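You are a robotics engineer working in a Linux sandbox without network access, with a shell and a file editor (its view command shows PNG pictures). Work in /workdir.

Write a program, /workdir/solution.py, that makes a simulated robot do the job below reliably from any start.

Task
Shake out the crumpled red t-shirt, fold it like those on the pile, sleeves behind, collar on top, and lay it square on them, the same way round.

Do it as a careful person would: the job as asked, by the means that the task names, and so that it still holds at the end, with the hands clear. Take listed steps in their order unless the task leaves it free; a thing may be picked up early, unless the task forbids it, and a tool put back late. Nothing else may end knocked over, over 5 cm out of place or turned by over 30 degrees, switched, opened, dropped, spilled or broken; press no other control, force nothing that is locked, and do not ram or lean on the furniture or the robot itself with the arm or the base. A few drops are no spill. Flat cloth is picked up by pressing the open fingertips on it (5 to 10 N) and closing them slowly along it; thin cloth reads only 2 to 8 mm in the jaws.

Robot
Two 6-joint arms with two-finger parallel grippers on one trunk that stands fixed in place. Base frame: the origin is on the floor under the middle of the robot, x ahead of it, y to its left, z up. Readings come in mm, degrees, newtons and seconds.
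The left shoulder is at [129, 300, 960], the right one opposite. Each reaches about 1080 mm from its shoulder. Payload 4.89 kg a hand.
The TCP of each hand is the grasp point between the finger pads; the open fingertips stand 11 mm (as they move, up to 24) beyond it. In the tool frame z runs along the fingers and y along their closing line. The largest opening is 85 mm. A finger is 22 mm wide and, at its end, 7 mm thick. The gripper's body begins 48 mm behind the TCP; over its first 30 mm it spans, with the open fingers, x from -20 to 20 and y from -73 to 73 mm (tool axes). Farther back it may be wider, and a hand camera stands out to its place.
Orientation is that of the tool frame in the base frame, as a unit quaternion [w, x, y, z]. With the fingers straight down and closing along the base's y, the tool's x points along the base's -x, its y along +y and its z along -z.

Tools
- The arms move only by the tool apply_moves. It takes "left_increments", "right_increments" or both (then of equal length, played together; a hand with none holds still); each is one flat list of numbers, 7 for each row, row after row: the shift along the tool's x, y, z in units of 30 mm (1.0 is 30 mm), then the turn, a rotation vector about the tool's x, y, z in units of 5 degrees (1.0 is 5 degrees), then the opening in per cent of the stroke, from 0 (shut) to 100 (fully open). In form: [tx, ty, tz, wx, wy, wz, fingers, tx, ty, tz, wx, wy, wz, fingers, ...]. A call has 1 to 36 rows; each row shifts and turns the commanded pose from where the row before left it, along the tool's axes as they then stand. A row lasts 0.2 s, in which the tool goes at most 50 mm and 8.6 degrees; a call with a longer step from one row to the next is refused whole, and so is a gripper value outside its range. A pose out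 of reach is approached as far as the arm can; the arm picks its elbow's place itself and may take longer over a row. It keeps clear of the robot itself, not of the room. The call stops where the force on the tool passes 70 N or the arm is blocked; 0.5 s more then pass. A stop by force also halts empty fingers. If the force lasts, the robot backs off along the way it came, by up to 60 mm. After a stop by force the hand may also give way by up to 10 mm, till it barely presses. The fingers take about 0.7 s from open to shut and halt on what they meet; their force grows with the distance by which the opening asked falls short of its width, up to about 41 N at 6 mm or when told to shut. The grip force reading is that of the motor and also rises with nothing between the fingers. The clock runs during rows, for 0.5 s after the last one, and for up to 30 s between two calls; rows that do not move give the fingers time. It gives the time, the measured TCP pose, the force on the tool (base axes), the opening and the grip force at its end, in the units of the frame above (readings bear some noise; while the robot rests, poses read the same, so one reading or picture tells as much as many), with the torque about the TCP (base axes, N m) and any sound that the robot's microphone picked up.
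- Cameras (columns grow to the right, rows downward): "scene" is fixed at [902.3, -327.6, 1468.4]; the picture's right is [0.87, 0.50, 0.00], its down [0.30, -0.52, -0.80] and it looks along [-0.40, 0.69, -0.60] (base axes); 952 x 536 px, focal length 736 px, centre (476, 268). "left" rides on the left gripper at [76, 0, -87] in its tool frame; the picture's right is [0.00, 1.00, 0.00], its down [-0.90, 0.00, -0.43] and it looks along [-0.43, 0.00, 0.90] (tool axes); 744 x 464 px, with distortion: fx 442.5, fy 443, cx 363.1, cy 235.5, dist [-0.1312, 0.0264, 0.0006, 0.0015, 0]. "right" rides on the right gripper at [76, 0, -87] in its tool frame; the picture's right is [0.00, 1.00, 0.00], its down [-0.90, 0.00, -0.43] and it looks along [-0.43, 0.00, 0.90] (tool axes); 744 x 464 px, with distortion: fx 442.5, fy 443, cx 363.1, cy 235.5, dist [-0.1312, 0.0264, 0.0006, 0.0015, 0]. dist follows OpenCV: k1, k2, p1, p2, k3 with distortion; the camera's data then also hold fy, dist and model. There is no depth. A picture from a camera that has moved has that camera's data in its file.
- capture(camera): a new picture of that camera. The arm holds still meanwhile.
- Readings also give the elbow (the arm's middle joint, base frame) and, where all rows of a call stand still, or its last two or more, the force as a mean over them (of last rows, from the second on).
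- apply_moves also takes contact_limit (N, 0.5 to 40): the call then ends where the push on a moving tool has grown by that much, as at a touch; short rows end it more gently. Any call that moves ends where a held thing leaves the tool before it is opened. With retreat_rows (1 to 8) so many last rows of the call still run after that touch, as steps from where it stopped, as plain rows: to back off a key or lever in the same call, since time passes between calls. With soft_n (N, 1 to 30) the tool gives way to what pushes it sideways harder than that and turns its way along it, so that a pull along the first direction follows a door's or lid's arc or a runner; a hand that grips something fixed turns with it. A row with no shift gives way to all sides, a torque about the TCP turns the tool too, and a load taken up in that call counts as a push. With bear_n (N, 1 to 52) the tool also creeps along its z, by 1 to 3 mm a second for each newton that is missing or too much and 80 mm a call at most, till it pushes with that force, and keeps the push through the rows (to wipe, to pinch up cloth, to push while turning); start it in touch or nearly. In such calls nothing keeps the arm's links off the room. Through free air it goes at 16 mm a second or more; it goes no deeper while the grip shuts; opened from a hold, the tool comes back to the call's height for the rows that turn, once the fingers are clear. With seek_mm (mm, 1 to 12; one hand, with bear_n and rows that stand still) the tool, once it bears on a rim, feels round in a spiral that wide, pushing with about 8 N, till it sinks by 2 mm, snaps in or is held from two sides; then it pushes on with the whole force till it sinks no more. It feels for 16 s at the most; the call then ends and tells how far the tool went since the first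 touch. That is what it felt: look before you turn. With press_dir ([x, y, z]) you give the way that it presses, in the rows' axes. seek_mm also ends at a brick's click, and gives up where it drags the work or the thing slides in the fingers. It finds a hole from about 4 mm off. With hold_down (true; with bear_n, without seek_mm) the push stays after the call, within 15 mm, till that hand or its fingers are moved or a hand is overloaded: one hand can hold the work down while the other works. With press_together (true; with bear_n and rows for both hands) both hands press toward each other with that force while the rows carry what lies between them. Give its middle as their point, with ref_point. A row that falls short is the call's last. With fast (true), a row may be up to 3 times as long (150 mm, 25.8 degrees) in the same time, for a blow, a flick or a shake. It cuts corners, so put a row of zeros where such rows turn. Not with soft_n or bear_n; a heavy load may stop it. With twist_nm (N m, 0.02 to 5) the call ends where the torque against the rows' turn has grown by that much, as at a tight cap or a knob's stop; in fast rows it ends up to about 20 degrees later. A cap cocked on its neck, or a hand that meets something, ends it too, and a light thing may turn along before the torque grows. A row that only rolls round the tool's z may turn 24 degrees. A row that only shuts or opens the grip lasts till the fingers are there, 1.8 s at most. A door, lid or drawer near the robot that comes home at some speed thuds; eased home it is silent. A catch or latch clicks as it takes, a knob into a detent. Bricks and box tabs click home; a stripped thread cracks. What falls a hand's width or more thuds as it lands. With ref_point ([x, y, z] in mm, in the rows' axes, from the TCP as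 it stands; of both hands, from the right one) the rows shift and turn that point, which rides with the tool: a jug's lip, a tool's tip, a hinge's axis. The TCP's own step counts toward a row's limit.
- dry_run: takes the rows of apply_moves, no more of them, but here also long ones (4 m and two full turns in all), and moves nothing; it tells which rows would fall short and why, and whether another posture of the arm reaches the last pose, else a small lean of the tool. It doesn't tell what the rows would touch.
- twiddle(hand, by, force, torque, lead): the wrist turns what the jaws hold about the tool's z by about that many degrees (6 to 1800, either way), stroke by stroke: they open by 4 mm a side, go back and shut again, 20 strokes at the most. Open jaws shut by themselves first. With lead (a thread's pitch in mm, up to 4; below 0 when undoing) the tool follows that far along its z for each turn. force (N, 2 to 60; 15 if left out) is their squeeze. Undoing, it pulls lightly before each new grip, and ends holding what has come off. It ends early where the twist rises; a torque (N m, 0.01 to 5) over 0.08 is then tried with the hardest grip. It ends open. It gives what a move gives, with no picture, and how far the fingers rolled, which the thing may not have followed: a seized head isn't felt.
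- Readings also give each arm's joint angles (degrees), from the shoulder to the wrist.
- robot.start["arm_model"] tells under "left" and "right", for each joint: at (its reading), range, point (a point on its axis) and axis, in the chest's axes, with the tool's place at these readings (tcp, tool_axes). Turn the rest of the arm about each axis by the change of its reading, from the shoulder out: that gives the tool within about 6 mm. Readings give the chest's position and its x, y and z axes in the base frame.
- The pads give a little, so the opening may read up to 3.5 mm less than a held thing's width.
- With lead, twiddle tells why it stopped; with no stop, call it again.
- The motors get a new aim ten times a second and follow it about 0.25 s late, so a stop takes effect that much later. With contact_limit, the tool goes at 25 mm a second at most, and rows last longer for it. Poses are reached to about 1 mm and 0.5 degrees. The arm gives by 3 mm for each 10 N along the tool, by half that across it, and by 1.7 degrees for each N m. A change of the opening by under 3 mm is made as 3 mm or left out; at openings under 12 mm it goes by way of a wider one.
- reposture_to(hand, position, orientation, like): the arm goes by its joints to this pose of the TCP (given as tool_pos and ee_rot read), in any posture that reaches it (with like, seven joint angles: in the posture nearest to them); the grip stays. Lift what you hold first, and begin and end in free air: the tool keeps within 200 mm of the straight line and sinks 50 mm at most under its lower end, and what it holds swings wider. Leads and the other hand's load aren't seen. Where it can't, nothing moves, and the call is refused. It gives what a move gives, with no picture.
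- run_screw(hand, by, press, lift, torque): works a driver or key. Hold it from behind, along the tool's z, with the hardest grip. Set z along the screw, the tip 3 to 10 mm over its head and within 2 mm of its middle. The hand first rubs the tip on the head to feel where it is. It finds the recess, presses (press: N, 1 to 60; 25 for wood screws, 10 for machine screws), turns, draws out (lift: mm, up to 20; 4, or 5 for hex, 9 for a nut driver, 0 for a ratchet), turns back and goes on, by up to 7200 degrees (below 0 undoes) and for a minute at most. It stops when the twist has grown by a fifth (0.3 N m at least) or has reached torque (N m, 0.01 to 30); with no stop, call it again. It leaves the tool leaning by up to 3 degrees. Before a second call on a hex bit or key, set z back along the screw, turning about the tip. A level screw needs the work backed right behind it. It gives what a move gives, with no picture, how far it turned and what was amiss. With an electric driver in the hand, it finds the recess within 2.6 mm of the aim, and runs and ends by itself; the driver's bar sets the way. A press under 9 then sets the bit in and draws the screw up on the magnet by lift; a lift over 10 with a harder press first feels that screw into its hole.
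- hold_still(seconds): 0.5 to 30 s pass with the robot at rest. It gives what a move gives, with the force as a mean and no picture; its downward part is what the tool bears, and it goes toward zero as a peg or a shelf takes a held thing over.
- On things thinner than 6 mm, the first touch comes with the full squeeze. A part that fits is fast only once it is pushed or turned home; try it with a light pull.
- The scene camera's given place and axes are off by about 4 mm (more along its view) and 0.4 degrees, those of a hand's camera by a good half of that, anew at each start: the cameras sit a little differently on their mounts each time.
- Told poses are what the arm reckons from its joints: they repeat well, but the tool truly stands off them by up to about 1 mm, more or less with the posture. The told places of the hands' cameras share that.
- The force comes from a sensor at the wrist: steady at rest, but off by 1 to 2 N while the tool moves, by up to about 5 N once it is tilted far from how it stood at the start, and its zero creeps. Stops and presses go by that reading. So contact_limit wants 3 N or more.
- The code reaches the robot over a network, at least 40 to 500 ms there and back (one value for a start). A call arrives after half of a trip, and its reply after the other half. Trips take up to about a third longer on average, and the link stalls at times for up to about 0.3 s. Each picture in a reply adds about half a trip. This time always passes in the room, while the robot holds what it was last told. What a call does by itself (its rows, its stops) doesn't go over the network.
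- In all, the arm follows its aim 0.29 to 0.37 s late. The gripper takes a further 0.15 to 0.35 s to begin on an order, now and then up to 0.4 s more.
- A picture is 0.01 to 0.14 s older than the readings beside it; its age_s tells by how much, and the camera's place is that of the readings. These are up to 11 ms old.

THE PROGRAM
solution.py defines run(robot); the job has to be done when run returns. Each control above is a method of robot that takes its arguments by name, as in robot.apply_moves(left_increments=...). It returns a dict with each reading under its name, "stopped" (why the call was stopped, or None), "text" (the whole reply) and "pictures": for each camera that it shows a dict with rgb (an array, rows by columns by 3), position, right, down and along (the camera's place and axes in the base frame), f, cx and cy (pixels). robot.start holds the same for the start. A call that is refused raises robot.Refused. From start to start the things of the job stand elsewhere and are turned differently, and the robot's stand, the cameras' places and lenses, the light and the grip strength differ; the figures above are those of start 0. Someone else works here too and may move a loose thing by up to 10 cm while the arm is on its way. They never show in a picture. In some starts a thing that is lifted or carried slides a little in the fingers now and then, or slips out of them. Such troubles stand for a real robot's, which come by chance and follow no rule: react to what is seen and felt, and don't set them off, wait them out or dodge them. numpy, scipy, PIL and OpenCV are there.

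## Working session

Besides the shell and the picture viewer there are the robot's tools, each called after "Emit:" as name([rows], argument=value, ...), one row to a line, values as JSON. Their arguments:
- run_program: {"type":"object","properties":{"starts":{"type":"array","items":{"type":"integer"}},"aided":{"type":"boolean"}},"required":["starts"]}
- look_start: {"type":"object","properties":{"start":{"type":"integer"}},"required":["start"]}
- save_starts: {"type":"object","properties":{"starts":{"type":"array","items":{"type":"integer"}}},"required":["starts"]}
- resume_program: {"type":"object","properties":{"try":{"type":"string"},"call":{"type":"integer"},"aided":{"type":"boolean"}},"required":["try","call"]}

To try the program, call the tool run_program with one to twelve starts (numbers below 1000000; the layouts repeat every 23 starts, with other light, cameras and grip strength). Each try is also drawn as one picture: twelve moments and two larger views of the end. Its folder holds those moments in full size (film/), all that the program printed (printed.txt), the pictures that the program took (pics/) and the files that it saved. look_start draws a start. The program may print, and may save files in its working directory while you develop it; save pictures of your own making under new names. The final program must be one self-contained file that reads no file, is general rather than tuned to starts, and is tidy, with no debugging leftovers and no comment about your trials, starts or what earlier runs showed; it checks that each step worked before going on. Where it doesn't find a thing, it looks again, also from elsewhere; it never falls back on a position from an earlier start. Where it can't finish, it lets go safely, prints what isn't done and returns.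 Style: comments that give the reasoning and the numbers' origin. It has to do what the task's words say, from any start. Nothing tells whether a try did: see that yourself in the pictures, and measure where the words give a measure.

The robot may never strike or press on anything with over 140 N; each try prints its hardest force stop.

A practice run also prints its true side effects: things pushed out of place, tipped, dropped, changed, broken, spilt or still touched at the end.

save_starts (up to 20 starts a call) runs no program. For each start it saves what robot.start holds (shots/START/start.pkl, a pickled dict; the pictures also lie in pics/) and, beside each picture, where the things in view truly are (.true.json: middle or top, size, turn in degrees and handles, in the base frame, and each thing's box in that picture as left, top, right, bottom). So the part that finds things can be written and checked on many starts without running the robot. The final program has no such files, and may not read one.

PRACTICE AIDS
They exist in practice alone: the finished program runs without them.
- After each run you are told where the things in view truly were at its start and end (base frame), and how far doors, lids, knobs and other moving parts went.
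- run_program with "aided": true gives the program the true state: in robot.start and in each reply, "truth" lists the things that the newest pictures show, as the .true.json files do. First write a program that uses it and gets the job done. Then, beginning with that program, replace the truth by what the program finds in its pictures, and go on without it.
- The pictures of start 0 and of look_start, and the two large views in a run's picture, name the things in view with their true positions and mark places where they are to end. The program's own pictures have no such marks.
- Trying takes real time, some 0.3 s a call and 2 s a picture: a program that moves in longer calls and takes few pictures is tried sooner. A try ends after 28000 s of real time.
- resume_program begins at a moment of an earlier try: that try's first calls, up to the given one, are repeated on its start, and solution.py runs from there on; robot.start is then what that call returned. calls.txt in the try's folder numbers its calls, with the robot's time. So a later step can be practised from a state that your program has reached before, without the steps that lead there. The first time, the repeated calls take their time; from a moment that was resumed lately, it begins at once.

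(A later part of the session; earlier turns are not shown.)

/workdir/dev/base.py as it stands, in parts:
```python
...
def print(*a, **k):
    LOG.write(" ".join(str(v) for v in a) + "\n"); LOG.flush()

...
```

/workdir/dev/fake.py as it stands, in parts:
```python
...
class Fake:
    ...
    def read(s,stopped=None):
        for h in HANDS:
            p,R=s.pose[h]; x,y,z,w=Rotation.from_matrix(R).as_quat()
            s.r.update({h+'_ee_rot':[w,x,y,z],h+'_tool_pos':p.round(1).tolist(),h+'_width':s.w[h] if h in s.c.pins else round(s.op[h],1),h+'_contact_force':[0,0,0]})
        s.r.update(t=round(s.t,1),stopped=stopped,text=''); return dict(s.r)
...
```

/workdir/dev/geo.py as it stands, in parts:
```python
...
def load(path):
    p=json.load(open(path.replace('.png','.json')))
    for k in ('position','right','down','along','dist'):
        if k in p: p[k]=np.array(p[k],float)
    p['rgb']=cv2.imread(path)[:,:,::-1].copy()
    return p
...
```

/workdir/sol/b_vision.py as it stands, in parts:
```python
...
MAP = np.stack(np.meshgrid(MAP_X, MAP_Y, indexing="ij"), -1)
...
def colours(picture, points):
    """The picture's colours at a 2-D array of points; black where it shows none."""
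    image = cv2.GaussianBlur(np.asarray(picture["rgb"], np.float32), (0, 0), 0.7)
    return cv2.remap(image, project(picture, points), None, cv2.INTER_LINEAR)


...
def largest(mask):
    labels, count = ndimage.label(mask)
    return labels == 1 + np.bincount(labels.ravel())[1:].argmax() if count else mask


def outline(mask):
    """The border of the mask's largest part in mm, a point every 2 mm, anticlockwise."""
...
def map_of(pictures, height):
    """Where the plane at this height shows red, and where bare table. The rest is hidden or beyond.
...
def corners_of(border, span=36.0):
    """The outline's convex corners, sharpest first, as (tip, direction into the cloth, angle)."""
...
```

View /workdir/out/a.png

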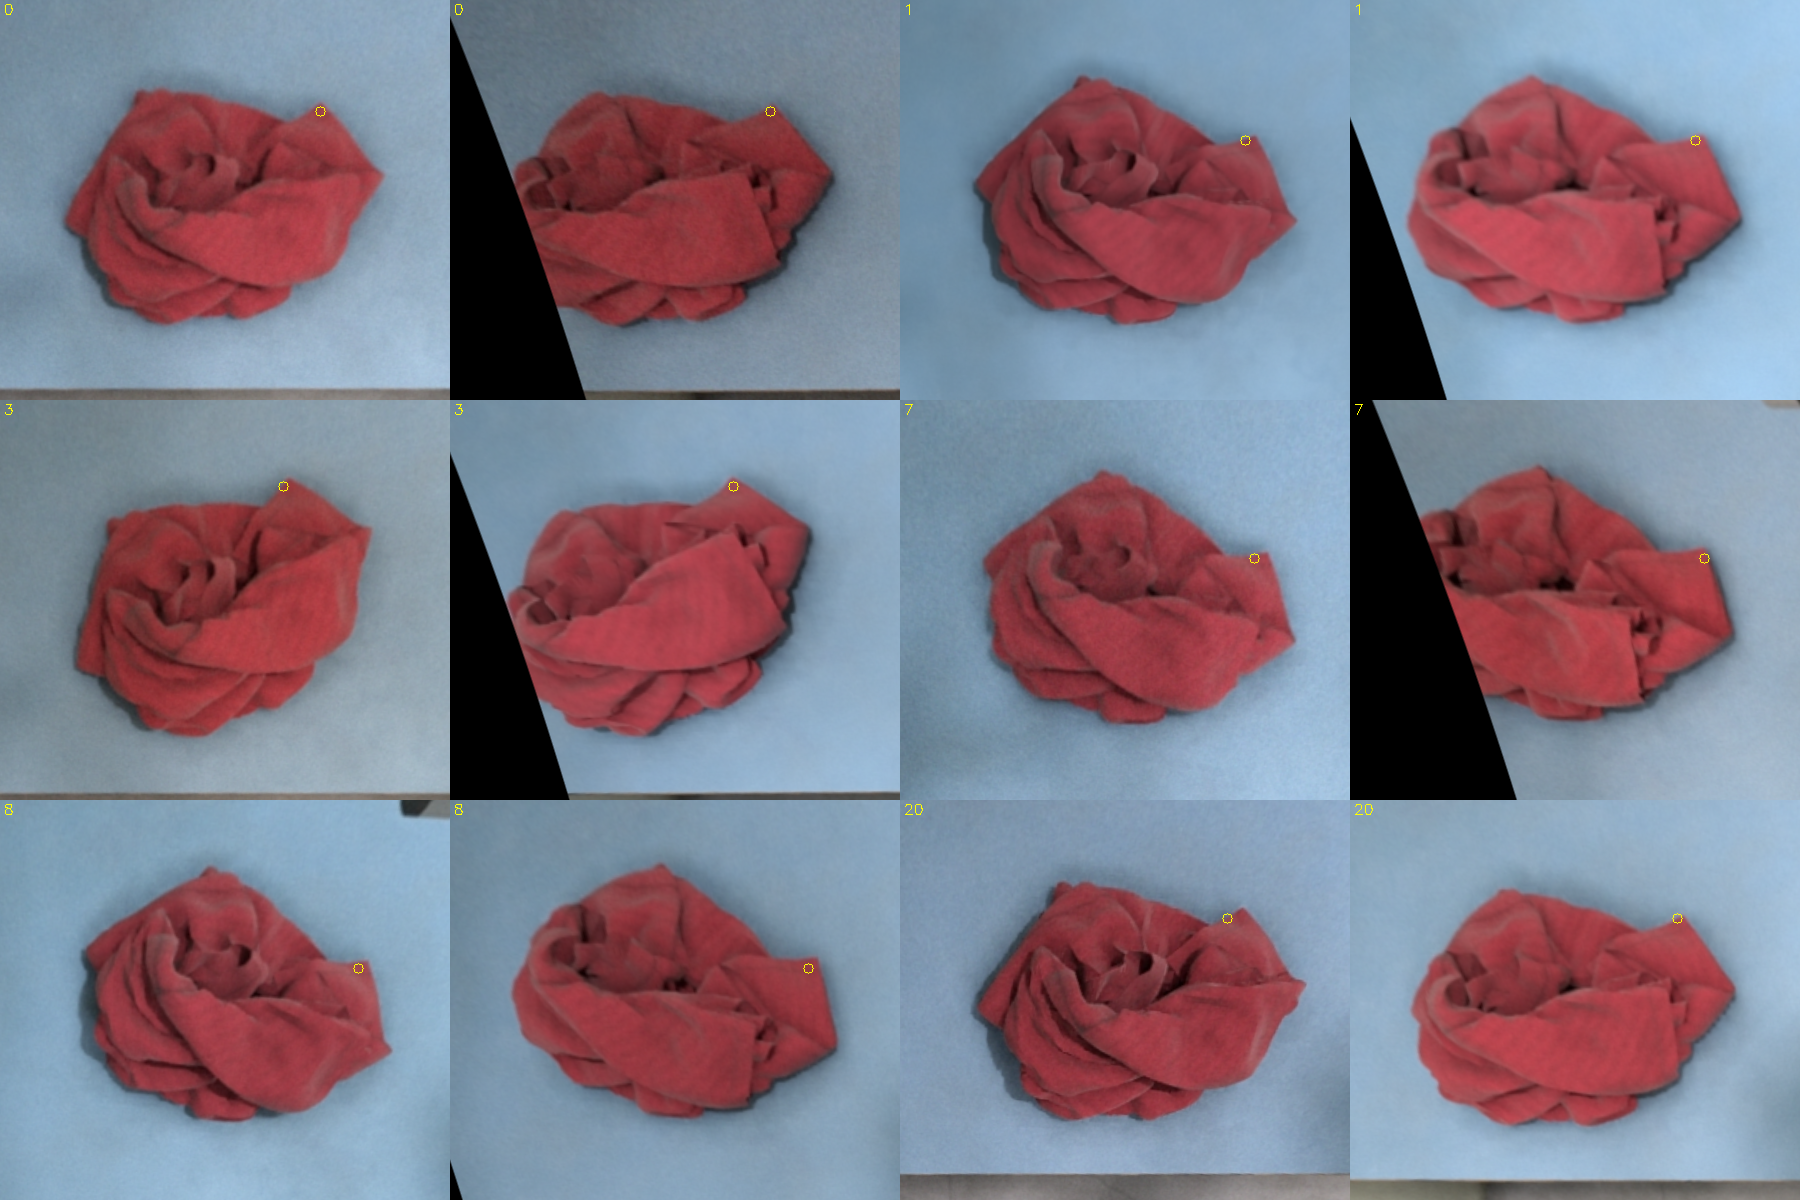

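```bash
cd /workdir; cat > dev/t_heap.py <<'E'
import sys,glob,json,pickle; sys.path.insert(0,'dev'); import geo
exec(open('sol/a_motion.py').read()); exec(open('sol/b_vision.py').read())
def left_of(d): return np.array([-d[1],d[0]])
def fit_line(points):
    vx, vy, x0, y0 = cv2.fitLine(points.astype(np.float32), cv2.DIST_HUBER, 2.0, 0.01, 0.01).ravel().astype(float)
    direction = np.array([vx, vy]) * np.sign((points[-1] - points[0]) @ [vx, vy])
    return np.array([x0, y0]), direction, np.percentile(abs((points - [x0, y0]) @ [-vy, vx]), 90)
for r in ['014_start0','014_start1','014_start3','014_start7','014_start8','014_start20','007_start5','007_start9','007_start12']:
    i=int(r.split('start')[1])
    P=[geo.load(f'runs/{r}/pics/{c}.png') for c in ('002_left','003_right')]
    sh=[t for c in ('left','right','scene') for t in json.load(open(f'shots/{i}/pics/000_{c}.true.json'))['things'] if t['name']=='red t-shirt'][0]
    c=np.array(sh['centre'][:2]); A=np.array(sh['own_corners'][0][:2])
    near=np.linalg.norm(MAP-c,axis=-1)<260
    m=largest(map_of(P,743)[0]&near); b=outline(m)
    own=[spatial.cKDTree(outline(largest(map_of([p],743)[0]&near))) for p in P]
    print(r,[np.round(p['position']) for p in P])
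    for tip,inw,ang in corners_of(b)[:6]:
        k=np.linalg.norm(b-tip,axis=1).argmin()
        E=[b[(k+s*np.arange(3,21))%len(b)] for s in (1,-1)]
        (p1,d1,w1),(p2,d2,w2)=map(fit_line,E)
        t=p1+d1*np.linalg.solve(np.c_[d1,-d2],p2-p1)[0]
        a=np.degrees(np.arccos(d1@d2))
        st=[o.query(np.vstack(E))[0].mean() for o in own]
        g=np.array([[t+d1*x+d2*y for x in np.arange(6,38,2)] for y in np.arange(6,38,2)]); g=np.dstack([g,np.full(g.shape[:2],743)])
        V=[np.log(colours(p,g)[...,0]+10) for p in P]
        ro=[np.hypot(*np.gradient(ndimage.gaussian_filter(v,1))).mean()*1000 for v in V]
        sp=[v.std()*100 for v in V]
        shd=[]
        for p in P:
            for e,n in ((E[0],-left_of(d1)),(E[1],left_of(d2))):
                q=np.array([e+n*o for o in (4,6,8,24)]); q=np.dstack([q,np.full(q.shape[:2],741)])
                l=colours(p,q)[...,2].mean(1); shd.append(l[:3].min()/l[3])
        print('  ','A' if np.linalg.norm(t-A)<22 else ' ',(t-A).round(),f'ang {ang:.0f} {a:.0f} wob {w1:.1f} {w2:.1f} blunt {np.linalg.norm(t-tip):.1f} stereo',np.round(st,1),'rough',np.round(ro),np.round(sp,1),'shadow',np.round(shd,2))
E
python3 dev/t_heap.py
```

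```text
014_start0 [array([ 574.,  306., 1402.]), array([ 555., -199., 1401.])]
   A [ 7. -2.] ang 109 102 wob 0.9 0.4 blunt 2.4 stereo [0.2 0.7] rough [7. 7.] [2.3 2.4] shadow [0.75 0.79 0.77 0.75]
     [-64. -63.] ang 113 107 wob 0.4 0.4 blunt 2.6 stereo [1.4 1.2] rough [19. 28.] [ 6.1 10.5] shadow [0.86 0.83 0.76 0.58]
     [ 18. 181.] ang 124 123 wob 0.5 0.5 blunt 0.2 stereo [2.3 3.3] rough [17. 15.] [5.2 5.2] shadow [0.84 0.66 0.51 0.85]
     [-107.  254.] ang 127 124 wob 2.3 1.6 blunt 0.9 stereo [2.1 4.6] rough [ 26. 103.] [ 8.8 49.9] shadow [0.49 0.79  nan 6.11]
     [-159.   -5.] ang 138 140 wob 1.4 0.9 blunt 7.3 stereo [2.9 2.4] rough [ 9. 54.] [ 2.8 20.7] shadow [0.53 0.75 0.54 0.46]
     [-189.  210.] ang 141 136 wob 1.0 2.0 blunt 1.3 stereo [2.4 2.8] rough [36. 23.] [12.5  9.2] shadow [0.72 0.45 0.96  inf]
014_start1 [array([ 574.,  305., 1402.]), array([ 554., -199., 1400.])]
   A [  3. -10.] ang 111 106 wob 0.8 0.1 blunt 2.4 stereo [1.4 1.2] rough [7. 5.] [2.4 1.8] shadow [0.79 0.75 0.72 0.76]
     [-80. -47.] ang 113 108 wob 0.4 0.4 blunt 2.4 stereo [1.4 2.3] rough [18. 33.] [ 5.2 12.1] shadow [0.79 0.66 0.73 0.71]
     [-39. 274.] ang 120 105 wob 2.1 0.8 blunt 6.0 stereo [ 3.4 13.7] rough [25. 50.] [ 7.  16.8] shadow [0.56 0.88 0.74 0.52]
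     [ 62. 164.] ang 127 127 wob 0.6 1.5 blunt 2.6 stereo [2.3 4.3] rough [17. 14.] [5.2 4.4] shadow [0.85 0.64 0.49 0.8 ]
     [-158.   38.] ang 141 144 wob 1.7 1.0 blunt 7.3 stereo [4.6 3.7] rough [11. 49.] [ 4.4 19.7] shadow [0.45 0.61 0.59 0.55]
     [-167.  207.] ang 142 135 wob 1.0 0.9 blunt 3.2 stereo [1.5 1.7] rough [28. 22.] [13.   8.6] shadow [0.68 0.68 0.72 0.72]
014_start3 [array([ 574.,  305., 1402.]), array([ 555., -197., 1401.])]
   A [ 9. -4.] ang 108 99 wob 0.8 0.1 blunt 3.6 stereo [2.  2.8] rough [7. 5.] [2.1 2. ] shadow [0.78 0.7  0.56 0.8 ]
     [-181.  210.] ang 116 103 wob 1.2 0.6 blunt 4.9 stereo [ 2.4 10.5] rough [37. 25.] [12.1  7.1] shadow [0.65 0.73 1.01  inf]
     [-43. -78.] ang 119 112 wob 0.2 0.9 blunt 3.7 stereo [5.  3.3] rough [25. 30.] [ 9.3 13.1] shadow [0.76 0.45 0.81 0.66]
     [-33. 175.] ang 119 114 wob 2.3 0.7 blunt 2.6 stereo [2.4 7.1] rough [21. 13.] [6.6 4.1] shadow [0.78 0.86 0.48 0.67]
     [-203.  -22.] ang 140 129 wob 3.1 3.1 blunt 8.6 stereo [1.  1.7] rough [25. 50.] [ 8.2 20.7] shadow [0.77 0.79 0.77 0.8 ]
     [-250.   91.] ang 141 140 wob 1.2 0.9 blunt 4.1 stereo [2.  1.8] rough [15. 29.] [ 4.4 10. ] shadow [0.61 0.78 0.68 0.77]
014_start7 [array([ 574.,  304., 1402.]), array([ 555., -198., 1401.])]
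   A [ 4. -4.] ang 115 112 wob 1.3 0.6 blunt 2.4 stereo [5.2 2.3] rough [ 8. 11.] [2.8 3.7] shadow [0.76 0.43 0.62 0.72]
     [-78. -31.] ang 119 109 wob 0.4 0.8 blunt 4.1 stereo [7.4 2.7] rough [30. 30.] [8.7 8.4] shadow [0.4  0.5  0.77 0.67]
     [  5. 272.] ang 119 108 wob 1.0 0.8 blunt 3.9 stereo [2.2 9.5] rough [14. 95.] [ 3.7 33.2] shadow [0.68 0.89  nan 0.62]
     [ 86. 151.] ang 129 122 wob 0.6 0.9 blunt 3.3 stereo [3.5 7.2] rough [13. 27.] [4.3 7.7] shadow [0.89 0.54 0.47 0.84]
     [-134.  225.] ang 142 138 wob 0.8 0.9 blunt 4.3 stereo [0.6 4.6] rough [ 22. 158.] [ 9.  86.2] shadow [0.65 0.61 0.95  nan]
     [-169.  125.] ang 144 130 wob 2.4 1.4 blunt 6.3 stereo [2.3 2.7] rough [41. 33.] [14.2 13.1] shadow [0.54 0.71 0.75 0.69]
014_start8 [array([ 574.,  305., 1401.]), array([ 554., -197., 1401.])]
   A [ 6. -9.] ang 108 107 wob 1.5 0.2 blunt 1.5 stereo [2.  0.9] rough [8. 7.] [2.6 2.6] shadow [0.84 0.78 0.72 0.73]
     [-80. -29.] ang 113 110 wob 0.4 0.5 blunt 1.6 stereo [2.6 2.2] rough [14. 30.] [3.6 9.3] shadow [0.86 0.58 0.75 0.71]
     [ 21. 276.] ang 119 104 wob 1.6 0.6 blunt 6.3 stereo [ 3.6 11.8] rough [33. 51.] [ 9.8 17.9] shadow [0.47 0.84 0.68 0.42]
     [102. 147.] ang 123 120 wob 0.9 1.9 blunt 1.4 stereo [2.2 3.1] rough [16. 14.] [4.5 4.7] shadow [0.86 0.71 0.52 0.81]
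     [-141.   70.] ang 138 139 wob 1.6 1.4 blunt 10.4 stereo [4.6 2.7] rough [16. 37.] [ 7.5 14.9] shadow [0.44 0.47 0.68 0.57]
     [-115.  235.] ang 141 135 wob 1.1 0.5 blunt 2.7 stereo [1.4 1.6] rough [32. 23.] [12.9  8.5] shadow [0.47 0.53 0.81 0.76]
014_start20 [array([ 574.,  305., 1401.]), array([ 556., -198., 1400.])]
     [-91. 254.] ang 106 97 wob 0.8 0.5 blunt 4.0 stereo [ 2.7 17.1] rough [51. 49.] [18.6 22.4] shadow [0.5  0.54 0.76 0.42]
   A [  0. -10.] ang 111 112 wob 1.4 0.3 blunt 3.5 stereo [6.5 2.4] rough [11.  7.] [4.3 2.6] shadow [0.62 0.48 0.82 0.84]
     [ 29. 169.] ang 115 117 wob 1.5 1.2 blunt 2.0 stereo [4.5 4.9] rough [20. 13.] [5.6 4.3] shadow [0.69 0.45 0.46 0.84]
     [-73. -62.] ang 116 108 wob 0.4 0.6 blunt 3.5 stereo [10.6  2.9] rough [24. 24.] [9.1 7.2] shadow [0.43 0.44 0.84 0.77]
     [-204.  165.] ang 140 132 wob 0.7 1.6 blunt 3.3 stereo [2.1 5.1] rough [28. 23.] [9.9 9.3] shadow [0.81 0.73 0.59 0.38]
     [-204.   61.] ang 141 126 wob 1.9 2.1 blunt 6.1 stereo [2.6 2.9] rough [31. 32.] [ 8.8 12.5] shadow [0.72 0.8  0.7  0.54]
007_start5 [array([ 564.,  330., 1418.]), array([ 514., -201., 1417.])]
   A [ 5. -8.] ang 110 102 wob 1.3 0.2 blunt 2.9 stereo [3.6 2.4] rough [8. 7.] [3.1 2.3] shadow [0.82 0.49 0.69 0.8 ]
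     [-26. 272.] ang 115 103 wob 1.7 0.9 blunt 5.4 stereo [ 3.6 18.8] rough [35. 53.] [10.5 17.1] shadow [0.43 0.85 1.   0.5 ]
     [-78. -42.] ang 117 109 wob 0.3 0.8 blunt 3.3 stereo [3.3 4.8] rough [15. 36.] [ 3.7 13.7] shadow [0.59 0.48 0.82 0.67]
     [ 72. 159.] ang 126 123 wob 0.8 0.8 blunt 3.1 stereo [3.6 5.6] rough [17. 16.] [4.7 4.9] shadow [0.85 0.51 0.46 0.84]
     [-154.  215.] ang 137 130 wob 1.9 1.5 blunt 2.3 stereo [2.3 2.9] rough [38. 39.] [15.6 16.9] shadow [0.55 0.62 0.49 0.41]
     [-153.   45.] ang 141 139 wob 1.9 1.9 blunt 6.7 stereo [6.2 4.5] rough [18. 62.] [ 8.5 24. ] shadow [0.46 0.35 0.56 0.3 ]
007_start9 [array([ 565.,  330., 1418.]), array([ 513., -199., 1417.])]
   A [ 5. -7.] ang 113 108 wob 1.4 0.3 blunt 1.3 stereo [1.6 0.1] rough [8. 8.] [2.9 3.4] shadow [0.75 0.81 0.65 0.7 ]
     [-65. -64.] ang 114 108 wob 0.2 0.4 blunt 2.4 stereo [1.9 1.9] rough [19. 28.] [ 8.1 11.8] shadow [0.83 0.83 0.66 0.65]
     [-103.  257.] ang 117 108 wob 1.3 0.7 blunt 3.1 stereo [ 2.9 15.3] rough [24. 22.] [7.2 7.5] shadow [0.55 0.84 0.61 0.45]
     [ 26. 176.] ang 122 119 wob 0.9 1.4 blunt 1.5 stereo [2.3 4.9] rough [17. 14.] [5.1 5. ] shadow [0.86 0.75 0.49 0.74]
     [-202.   44.] ang 138 127 wob 2.5 1.8 blunt 6.8 stereo [1.9 0.6] rough [27. 33.] [ 8.6 13.1] shadow [0.84 0.78 0.66 0.74]
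     [-159.   -3.] ang 139 139 wob 1.3 0.4 blunt 6.8 stereo [3.8 2.5] rough [ 9. 51.] [ 3.4 19.3] shadow [0.54 0.74 0.55 0.55]
007_start12 [array([ 564.,  331., 1418.]), array([ 514., -200., 1417.])]
   A [ 7. -4.] ang 110 103 wob 1.7 0.6 blunt 1.7 stereo [3.5 2.2] rough [ 8. 13.] [3.2 6.3] shadow [0.74 0.45 0.75 0.8 ]
     [-179.  212.] ang 113 106 wob 1.3 0.9 blunt 2.7 stereo [ 2.5 14. ] rough [31. 25.] [10.4  7.5] shadow [0.57 0.71 0.47 0.47]
     [-28. 178.] ang 118 115 wob 1.1 1.5 blunt 2.4 stereo [1.9 6.2] rough [19. 14.] [5.9 5. ] shadow [0.82 0.79 0.47 0.82]
     [-46. -79.] ang 118 110 wob 0.3 0.6 blunt 3.2 stereo [5.7 3.5] rough [16. 31.] [ 7.2 13.9] shadow [0.42 0.55 0.79 0.7 ]
     [-252.   95.] ang 140 136 wob 0.5 1.4 blunt 3.5 stereo [1.7 1.8] rough [27. 26.] [9.2 8.3] shadow [0.79 0.79 0.53 0.55]
     [-214.  -15.] ang 140 123 wob 2.5 2.4 blunt 7.6 stereo [2.4 2.1] rough [24. 37.] [ 8.  14.4] shadow [0.81 0.81 0.68 0.56]/workdir/dev/t_heap.py:32: RuntimeWarning: invalid value encountered in scalar divide
  l=colours(p,q)[...,2].mean(1); shd.append(l[:3].min()/l[3])
/workdir/dev/t_heap.py:32: RuntimeWarning: divide by zero encountered in scalar divide
  l=colours(p,q)[...,2].mean(1); shd.append(l[:3].min()/l[3])
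```

```bash
cd /workdir; ls -la . sol dev runs; cat sol/a_motion.py
```

```text
.:
total 76
drwxr-xr-x  9 agent agent  4096 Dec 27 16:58 .
drwxr-xr-x 22 root  root   4096 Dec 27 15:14 ..
drwxr-xr-x  2 agent agent  4096 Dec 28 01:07 dev
drwxr-xr-x  9 agent agent  4096 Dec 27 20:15 out
drwxr-xr-x  2 agent agent  4096 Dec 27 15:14 pics
drwxr-xr-x 51 agent agent  4096 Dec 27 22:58 runs
drwxr-xr-x 28 agent agent  4096 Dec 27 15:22 shots
drwxr-xr-x  2 agent agent  4096 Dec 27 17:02 sol
-rw-r--r--  1 agent agent 37374 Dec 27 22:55 solution.py
drwxr-xr-x  3 agent agent  4096 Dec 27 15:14 start0

dev:
total 208
drwxr-xr-x 2 agent agent  4096 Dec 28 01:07 .
drwxr-xr-x 9 agent agent  4096 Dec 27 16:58 ..
-rw-r--r-- 1 agent agent  6628 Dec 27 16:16 base.py
-rw-r--r-- 1 agent agent  1372 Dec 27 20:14 collar.py
-rw-r--r-- 1 agent agent   428 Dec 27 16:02 e1.py
-rw-r--r-- 1 agent agent  7176 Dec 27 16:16 e2.py
-rw-r--r-- 1 agent agent 12207 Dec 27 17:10 e3.py
-rw-r--r-- 1 agent agent 15159 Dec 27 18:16 e4.py
-rw-r--r-- 1 agent agent 16411 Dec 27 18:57 e5.py
-rw-r--r-- 1 agent agent 15005 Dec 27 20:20 e6.py
-rw-r--r-- 1 agent agent 15517 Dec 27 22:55 e7.py
-rw-r--r-- 1 agent agent 15450 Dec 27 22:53 fake.py
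-rwxr-xr-x 1 agent agent   281 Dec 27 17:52 ff.sh
-rw-r--r-- 1 agent agent  2020 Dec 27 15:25 geo.py
-rw-r--r-- 1 agent agent    91 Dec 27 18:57 half.json
-rw-r--r-- 1 agent agent  1513 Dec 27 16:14 kin.py
-rw-r--r-- 1 agent agent  1986 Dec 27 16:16 kinfake.py
-rwxr-xr-x 1 agent agent   211 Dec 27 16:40 lg.sh
-rw-r--r-- 1 agent agent  2122 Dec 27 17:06 log.py
-rw-r--r-- 1 agent agent   860 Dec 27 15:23 m0.py
-rw-r--r-- 1 agent agent   540 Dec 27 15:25 m1.py
-rw-r--r-- 1 agent agent   432 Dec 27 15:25 m2.py
-rw-r--r-- 1 agent agent   872 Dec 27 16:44 m3.py
-rw-r--r-- 1 agent agent   643 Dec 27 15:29 mont.py
-rw-r--r-- 1 agent agent  1241 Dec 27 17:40 o.py
-rw-r--r-- 1 agent agent   864 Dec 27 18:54 pinches.py
-rw-r--r-- 1 agent agent  1268 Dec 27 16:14 t1.py
-rw-r--r-- 1 agent agent  1174 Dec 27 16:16 t2.py
-rw-r--r-- 1 agent agent  1287 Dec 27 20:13 t_collar.py
-rw-r--r-- 1 agent agent  2359 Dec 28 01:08 t_heap.py
-rw-r--r-- 1 agent agent  1133 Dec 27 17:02 v1.py
-rw-r--r-- 1 agent agent   679 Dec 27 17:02 v2.py

runs:
total 204
drwxr-xr-x 51 agent agent 4096 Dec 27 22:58 .
drwxr-xr-x  9 agent agent 4096 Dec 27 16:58 ..
drwxr-xr-x  3 agent agent 4096 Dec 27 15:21 002_start1
drwxr-xr-x  4 agent agent 4096 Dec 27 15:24 004_start0
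drwxr-xr-x  4 agent agent 4096 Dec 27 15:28 005_start0
drwxr-xr-x  4 agent agent 4096 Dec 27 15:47 006_start0
drwxr-xr-x  4 agent agent 4096 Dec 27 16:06 007_start1
drwxr-xr-x  4 agent agent 4096 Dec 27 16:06 007_start12
drwxr-xr-x  4 agent agent 4096 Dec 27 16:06 007_start20
drwxr-xr-x  4 agent agent 4096 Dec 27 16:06 007_start3
drwxr-xr-x  4 agent agent 4096 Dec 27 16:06 007_start5
drwxr-xr-x  4 agent agent 4096 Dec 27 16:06 007_start7
drwxr-xr-x  4 agent agent 4096 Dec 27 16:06 007_start8
drwxr-xr-x  4 agent agent 4096 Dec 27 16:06 007_start9
drwxr-xr-x  4 agent agent 4096 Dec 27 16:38 008_start0
drwxr-xr-x  4 agent agent 4096 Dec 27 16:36 008_start1
drwxr-xr-x  4 agent agent 4096 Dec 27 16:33 008_start20
drwxr-xr-x  4 agent agent 4096 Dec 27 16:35 008_start3
drwxr-xr-x  4 agent agent 4096 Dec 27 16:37 008_start7
drwxr-xr-x  4 agent agent 4096 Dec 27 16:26 008_start8
drwxr-xr-x  4 agent agent 4096 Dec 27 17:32 009_start0
drwxr-xr-x  4 agent agent 4096 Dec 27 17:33 009_start1
drwxr-xr-x  4 agent agent 4096 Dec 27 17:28 009_start20
drwxr-xr-x  4 agent agent 4096 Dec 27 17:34 009_start3
drwxr-xr-x  4 agent agent 4096 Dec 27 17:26 009_start7
drwxr-xr-x  4 agent agent 4096 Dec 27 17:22 009_start8
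drwxr-xr-x  4 agent agent 4096 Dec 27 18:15 010_start0
drwxr-xr-x  4 agent agent 4096 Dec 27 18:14 010_start1
drwxr-xr-x  4 agent agent 4096 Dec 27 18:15 010_start20
drwxr-xr-x  4 agent agent 4096 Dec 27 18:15 010_start3
drwxr-xr-x  4 agent agent 4096 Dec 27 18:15 010_start7
drwxr-xr-x  4 agent agent 4096 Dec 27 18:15 010_start8
drwxr-xr-x  4 agent agent 4096 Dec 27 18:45 011_start0
drwxr-xr-x  4 agent agent 4096 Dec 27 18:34 011_start1
drwxr-xr-x  4 agent agent 4096 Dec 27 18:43 011_start20
drwxr-xr-x  4 agent agent 4096 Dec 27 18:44 011_start3
drwxr-xr-x  4 agent agent 4096 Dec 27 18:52 011_start7
drwxr-xr-x  4 agent agent 4096 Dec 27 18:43 011_start8
drwxr-xr-x  4 agent agent 4096 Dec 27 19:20 012_start0
drwxr-xr-x  4 agent agent 4096 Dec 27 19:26 012_start1
drwxr-xr-x  4 agent agent 4096 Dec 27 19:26 012_start3
drwxr-xr-x  4 agent agent 4096 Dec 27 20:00 013_start8
drwxr-xr-x  4 agent agent 4096 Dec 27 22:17 014_start0
drwxr-xr-x  4 agent agent 4096 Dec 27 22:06 014_start1
drwxr-xr-x  4 agent agent 4096 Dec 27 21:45 014_start20
drwxr-xr-x  4 agent agent 4096 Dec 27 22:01 014_start3
drwxr-xr-x  4 agent agent 4096 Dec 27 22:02 014_start7
drwxr-xr-x  4 agent agent 4096 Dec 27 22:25 014_start8
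drwxr-xr-x  4 agent agent 4096 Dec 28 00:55 015_start0
drwxr-xr-x  4 agent agent 4096 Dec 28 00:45 015_start1
drwxr-xr-x  4 agent agent 4096 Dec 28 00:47 015_start3

sol:
total 32
drwxr-xr-x 2 agent agent  4096 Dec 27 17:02 .
drwxr-xr-x 9 agent agent  4096 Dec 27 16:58 ..
-rw-r--r-- 1 agent agent 13705 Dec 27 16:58 a_motion.py
-rw-r--r-- 1 agent agent  4658 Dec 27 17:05 b_vision.py
import numpy as np
import cv2
from scipy import ndimage, optimize, spatial
from scipy.spatial.transform import Rotation

HANDS = ("left", "right")
SIDE = {"left": 1.0, "right": -1.0}
EX, EY, EZ = np.eye(3)


class Setback(Exception):
    """A step did not work. The shirt is put down and taken up anew."""


def unit(v):
    return np.asarray(v, float) / max(np.linalg.norm(v), 1e-9)


def heading(degrees):
    return np.array([np.cos(np.radians(degrees)), np.sin(np.radians(degrees)), 0.0])


def at(xy, z):
    return np.array([xy[0], xy[1], z], float)


# ---------------------------------------------------------------------------------------------
# The arms. Lengths in mm, from robot.start["arm_model"].
# ---------------------------------------------------------------------------------------------

BASE = {hand: np.array([60.0, 420.0 * SIDE[hand], 960.0]) for hand in HANDS}
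UPPER_ARM, FOREARM, WRIST_OFFSET, WRIST_LINK, WRIST_TO_TCP = 425.0, 392.0, 134.0, 100.0, 242.0
TIP = 24.0  # the shut fingertips stand this far beyond the TCP; all paths are theirs
STROKE = 85.0


def frame(azimuth, tilt, roll):
    """Tool axes with the fingers leaning by tilt from straight down towards azimuth."""
    angles = np.stack(np.broadcast_arrays(azimuth, 180.0 - np.asarray(tilt), roll), -1)
    return Rotation.from_euler("ZYZ", angles, degrees=True).as_matrix()


def tip_reach(opening):
    """How far the fingertips stand beyond the TCP: they swing back as the jaws open."""
    return 24.4 - 13.4 * (abs(opening - 12.0) / 73.0) ** 2.2


def _choices():
    grid = np.meshgrid(np.arange(-75, 76, 15), np.arange(10, 101, 10), np.arange(-180, 180, 15))
    upright = frame(0.0, 0.0, np.arange(-180, 180, 7.5))
    return np.concatenate([upright, frame(*(g.ravel() for g in grid))])


# Orientations to choose from, with azimuths counted from the way the arm points.
CHOICES = _choices()
# Radii of the balls that arm_state() strings along an arm, from the shoulder to the fingers.
BALL_RADII = np.array([65.0] * 2 + [55.0] * 5 + [50.0] * 3 + [48.0] * 3 + [24.0] * 4 + [15.0] * 2)


def arm_state(hand, tip, axes):
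    """Joint angles (rad), reach to spare and covering balls for each of the tool frames axes."""
    side, base = SIDE[hand], BASE[hand]
    x, y, z = axes[:, :, 0], axes[:, :, 1], axes[:, :, 2]
    tcp = tip - TIP * z
    wrist = tcp - WRIST_TO_TCP * z
    out = wrist - base
    radius = np.hypot(out[:, 0], out[:, 1])
    pan = np.arctan2(out[:, 1], out[:, 0]) + side * np.arcsin(WRIST_OFFSET / np.maximum(radius, WRIST_OFFSET))
    ahead = np.stack([np.cos(pan), np.sin(pan), 0 * pan], -1)
    inward = -side * np.cross(EZ, ahead)
    pitch = np.arctan2((z * ahead).sum(-1), -z[:, 2])
    link = ahead * np.cos(pitch)[:, None] + EZ * np.sin(pitch)[:, None]
    root = wrist - WRIST_LINK * link
    far, high = ((root - base) * ahead).sum(-1), root[:, 2] - base[2]
    span = np.hypot(far, high)
    bend = np.arccos(np.clip((span ** 2 - UPPER_ARM ** 2 - FOREARM ** 2) / (2 * UPPER_ARM * FOREARM), -1, 1))
    lift = np.arctan2(far, high) - np.arctan2(FOREARM * np.sin(bend), UPPER_ARM + FOREARM * np.cos(bend))
    yaw = np.arcsin(np.clip((z * inward).sum(-1), -1, 1))
    roll = np.arctan2((y * link).sum(-1), -(x * link).sum(-1))
    elbow = base + UPPER_ARM * (ahead * np.sin(lift)[:, None] + EZ * np.cos(lift)[:, None])
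    forearm_end = root - 127 * inward
    balls = [(base + elbow) / 2 + 138 * inward, elbow + 138 * inward]
    balls += [elbow + share * (forearm_end - elbow) for share in (0, 0.25, 0.5, 0.75, 1)]
    balls += [root - 165 * inward, root - 60 * inward, root, wrist, tcp - 175 * z, tcp - 115 * z]
    balls += [tcp - 87 * z + 76 * x, tcp - 100 * z - 50 * x, tcp - 60 * z + 40 * y, tcp - 60 * z - 40 * y]
    balls += [tcp - 25 * z, tcp + 5 * z]
    joints = np.stack([pan, lift, bend, pitch, yaw, roll], -1)
    return joints, UPPER_ARM + FOREARM - span, np.stack(balls, 1)


def wish(x=(0, 0, 0), y=(0, 0, 0), z=(0, 0, 0)):
    """Where the tool's axes should point; a vector's length says how much that matters."""
    return np.array([x, y, z], float).T


class Way:
    """A waypoint of the fingertips, reached at step mm a row (0.2 s).

    With level, both fingertips have to stand equally high there, as for a pinch."""

    def __init__(self, point, wishes=wish(z=-0.3 * EZ), step=140.0, level=False):
        self.point, self.wishes, self.step, self.level = np.array(point, float), wishes, step, level


class Arms:
    """Moves the fingertips along given lines and picks tool orientations that make this possible.

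    The shirt is as large as the space that both arms share, so most poses are reached only with
    the tool leaning the right way, and the forearms pass close to the wall and to each other."""

    def __init__(self, robot):
        self.robot = robot
        self.reading = robot.start
        self.aim = {hand: self.measured(hand) for hand in HANDS}
        self.opening = {hand: STROKE if self.width(hand) > 20 else 0.0 for hand in HANDS}
        self.holding = set()
        self.clearance = lambda balls: np.full(len(balls), np.inf)

    def measured(self, hand):
        w, x, y, z = self.reading[hand + "_ee_rot"]
        axes = Rotation.from_quat([x, y, z, w]).as_matrix()
        return np.array(self.reading[hand + "_tool_pos"]) + TIP * axes[:, 2], axes

    def width(self, hand):
        return self.reading[hand + "_width"]

    def tip(self, hand):
        return self.aim[hand][0].copy()

    def axes(self, hand):
        return self.aim[hand][1]

    def balls(self, hand):
        return arm_state(hand, self.tip(hand), self.axes(hand)[None])[2][0]

    def rate(self, hand, way, other_balls):
        """The orientations worth trying at a waypoint, with their joints, balls and costs."""
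        out = way.point - BASE[hand]
        axes = Rotation.from_euler("z", np.arctan2(out[1], out[0])).as_matrix() @ CHOICES
        if way.level:
            axes = axes[(abs(axes[:, 2, 1]) < 0.01) & (axes[:, 2, 2] < -0.6)]
        joints, spare, balls = arm_state(hand, way.point, axes)
        # Faults in mm or degrees: out of reach, wrist near its singularity (90) or roll limit (175),
        # elbow folded up, wrist over the arm's own base, too near the room.
        degrees = np.degrees(joints)
        fault = np.max([1 - spare, abs(degrees[:, 4]) - 62, abs(degrees[:, 5]) - 168, degrees[:, 2] - 145,
                        230 - np.hypot(*(balls[:, 10] - BASE[hand])[:, :2].T), -self.clearance(balls)], 0)
        keep = np.flatnonzero(fault <= max(0.0, np.sort(fault)[min(40, len(fault) - 1)]))
        axes, joints, spare, balls, fault = axes[keep], joints[keep], spare[keep], balls[keep], fault[keep]
        gaps = spatial.distance.cdist(balls.reshape(-1, 3), other_balls) - BALL_RADII
        gap = (gaps.min(1).reshape(len(balls), -1) - BALL_RADII).min(1)
        fault = np.maximum(np.maximum(fault, 25 - gap), 0)
        cost = (np.linalg.norm(way.wishes, axis=0).sum() - (axes * way.wishes).sum((1, 2))
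                + 0.5 * np.clip(1 - spare / 25, 0, 1) ** 2 + 0.5 * np.clip(1 - gap / 70, 0, 1) ** 2
                + 2 * (fault > 0) + 0.5 * fault)
        return axes, joints, balls, cost, fault

    def plan(self, hand, ways, other_balls):
        """The cheapest run of orientations along the waypoints, by dynamic programming."""
        weights = np.array([0.3, 0.3, 0.3, 1.0, 1.0, 0.8])
        before = arm_state(hand, self.tip(hand), self.axes(hand)[None])[0] * weights
        total, stages = np.zeros(1), []
        for way, obstacle in zip(ways, other_balls):
            axes, joints, balls, cost, fault = self.rate(hand, way, obstacle)
            alive = np.argsort(total)[:400]
            paths = spatial.distance.cdist(joints * weights, before[alive], "sqeuclidean") + total[alive]
            stages.append((axes, balls, fault, alive[paths.argmin(1)]))
            total, before = paths.min(1) + cost, joints * weights
        index, run = total.argmin(), []
        for axes, balls, fault, parent in reversed(stages):
            run.append((axes[index], balls[index], fault[index]))
            index = parent[index]
        return run[::-1]

    def reaches(self, hand, way):
        return self.rate(hand, way, np.full((len(BALL_RADII), 3), 1e4))[4].min() == 0

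    def move(self, left=(), right=(), **options):
        """Both hands pass their n-th waypoints together; a hand with fewer stays at its last."""
        given = {hand: list(ways) for hand, ways in zip(HANDS, (left, right)) if len(ways)}
        count = max(len(ways) for ways in given.values())
        fine = {hand: [] for hand in given}
        last = {hand: Way(self.tip(hand), ways[0].wishes) for hand, ways in given.items()}
        for n in range(count):
            goal = {hand: ways[min(n, len(ways) - 1)] for hand, ways in given.items()}
            # Pieces of 120 mm are short enough for what holds at their ends to hold between them.
            pieces = 1 + int(max(np.linalg.norm(goal[h].point - last[h].point) for h in given) // 120)
            for hand in given:
                a, b = last[hand], goal[hand]
                fine[hand] += [Way(a.point + s * (b.point - a.point), a.wishes + s * (b.wishes - a.wishes),
                                   b.step, b.level and s == 1) for s in np.arange(1, pieces + 1) / pieces]
            last = goal
        length = len(next(iter(fine.values())))
        # An arm that is yet to be planned counts only with its fingertips.
        balls = {hand: [np.tile(way.point, (len(BALL_RADII), 1)) + 1e4 * (BALL_RADII > 20)[:, None]
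                        for way in fine[hand]] if hand in given else [self.balls(hand)] * length
                 for hand in HANDS}
        runs = {}
        for hand in list(given) * len(given):
            if hand not in runs or max(fault for run in runs.values() for _, _, fault in run) > 0:
                other = HANDS[hand == "left"]
                runs[hand] = self.plan(hand, fine[hand], balls[other])
                balls[hand] = [placed for _, placed, _ in runs[hand]]
        self.fault = max(fault for run in runs.values() for _, _, fault in run)
        rows = {hand: [] for hand in given}
        here = {hand: self.aim[hand] for hand in given}
        for n in range(length):
            there = {hand: (fine[hand][n].point, runs[hand][n][0]) for hand in given}
            turn = {hand: Rotation.from_matrix(here[hand][1].T @ there[hand][1]).as_rotvec() for hand in given}
            # A fast row may turn by 25.8 degrees; 20 leaves the wrist time to follow.
            steps = max(max(np.linalg.norm(there[h][0] - here[h][0]) / fine[h][n].step,
                            np.degrees(np.linalg.norm(turn[h])) / 20) for h in given)
            steps = max(1, int(np.ceil(steps - 1e-6)))
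            for hand in given:
                (a, axes), b = here[hand], there[hand][0]
                rows[hand] += [(a + s * (b - a), axes @ Rotation.from_rotvec(s * turn[hand]).as_matrix(),
                                self.opening[hand]) for s in np.arange(1, steps + 1) / steps]
            here = there
        return self.play(rows, **options)

    def shift(self, shifts, openings=None, **options):
        """One row for each of a hand's shifts from where it stands now, without turning it."""
        rows = {}
        for hand, offsets in shifts.items():
            jaws = np.broadcast_to(self.opening[hand] if openings is None else openings, len(offsets))
            rows[hand] = [(self.tip(hand) + offset, self.axes(hand), jaw) for offset, jaw in zip(offsets, jaws)]
        return self.play(rows, **options)

    def play(self, rows, **options):
        """Runs rows of (fingertip point, tool axes, opening in mm). True if a touch ended them."""
        for first in range(0, len(next(iter(rows.values()))), 36):
            call, fast = {}, False
            for hand, track in rows.items():
                increments = []
                for tip, axes, opening in track[first:first + 36]:
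                    old_tip, old_axes = self.aim[hand]
                    step = old_axes.T @ (tip - TIP * axes[:, 2] - old_tip + TIP * old_axes[:, 2])
                    turn = Rotation.from_matrix(old_axes.T @ axes).as_rotvec(degrees=True)
                    fast |= np.linalg.norm(step) > 49.5 or np.linalg.norm(turn) > 8.5
                    increments += [*step / 30, *turn / 5, min(100.0, 100 * opening / STROKE)]
                    self.aim[hand], self.opening[hand] = (tip, axes), opening
                call[hand + "_increments"] = [round(float(v), 5) for v in increments]
            if fast:
                call["fast"] = True
            self.reading = self.robot.apply_moves(**call, **options)
            stopped = self.reading["stopped"]
            for hand in rows:
                if stopped or np.linalg.norm(self.measured(hand)[0] - self.tip(hand)) > 8:
                    self.aim[hand] = self.measured(hand)
            self.check_hold()
            if stopped and "contact_limit" in options:
                return True
            if stopped:
                raise Setback(f"a move was stopped ({stopped})")
        return False

    def check_hold(self):
        # Empty jaws read 0.0 mm, two layers of this cloth 2.3 mm or more.
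        lost = {hand for hand in self.holding if self.width(hand) < 0.6}
        self.holding -= lost
        if lost:
            raise Setback("the cloth slipped out of the " + " and ".join(sorted(lost)) + " hand")

    def rest(self, seconds):
        self.reading = self.robot.hold_still(seconds=seconds)
        self.check_hold()

    def picture(self, camera):
        return self.robot.capture(camera=camera)["pictures"][camera]
```

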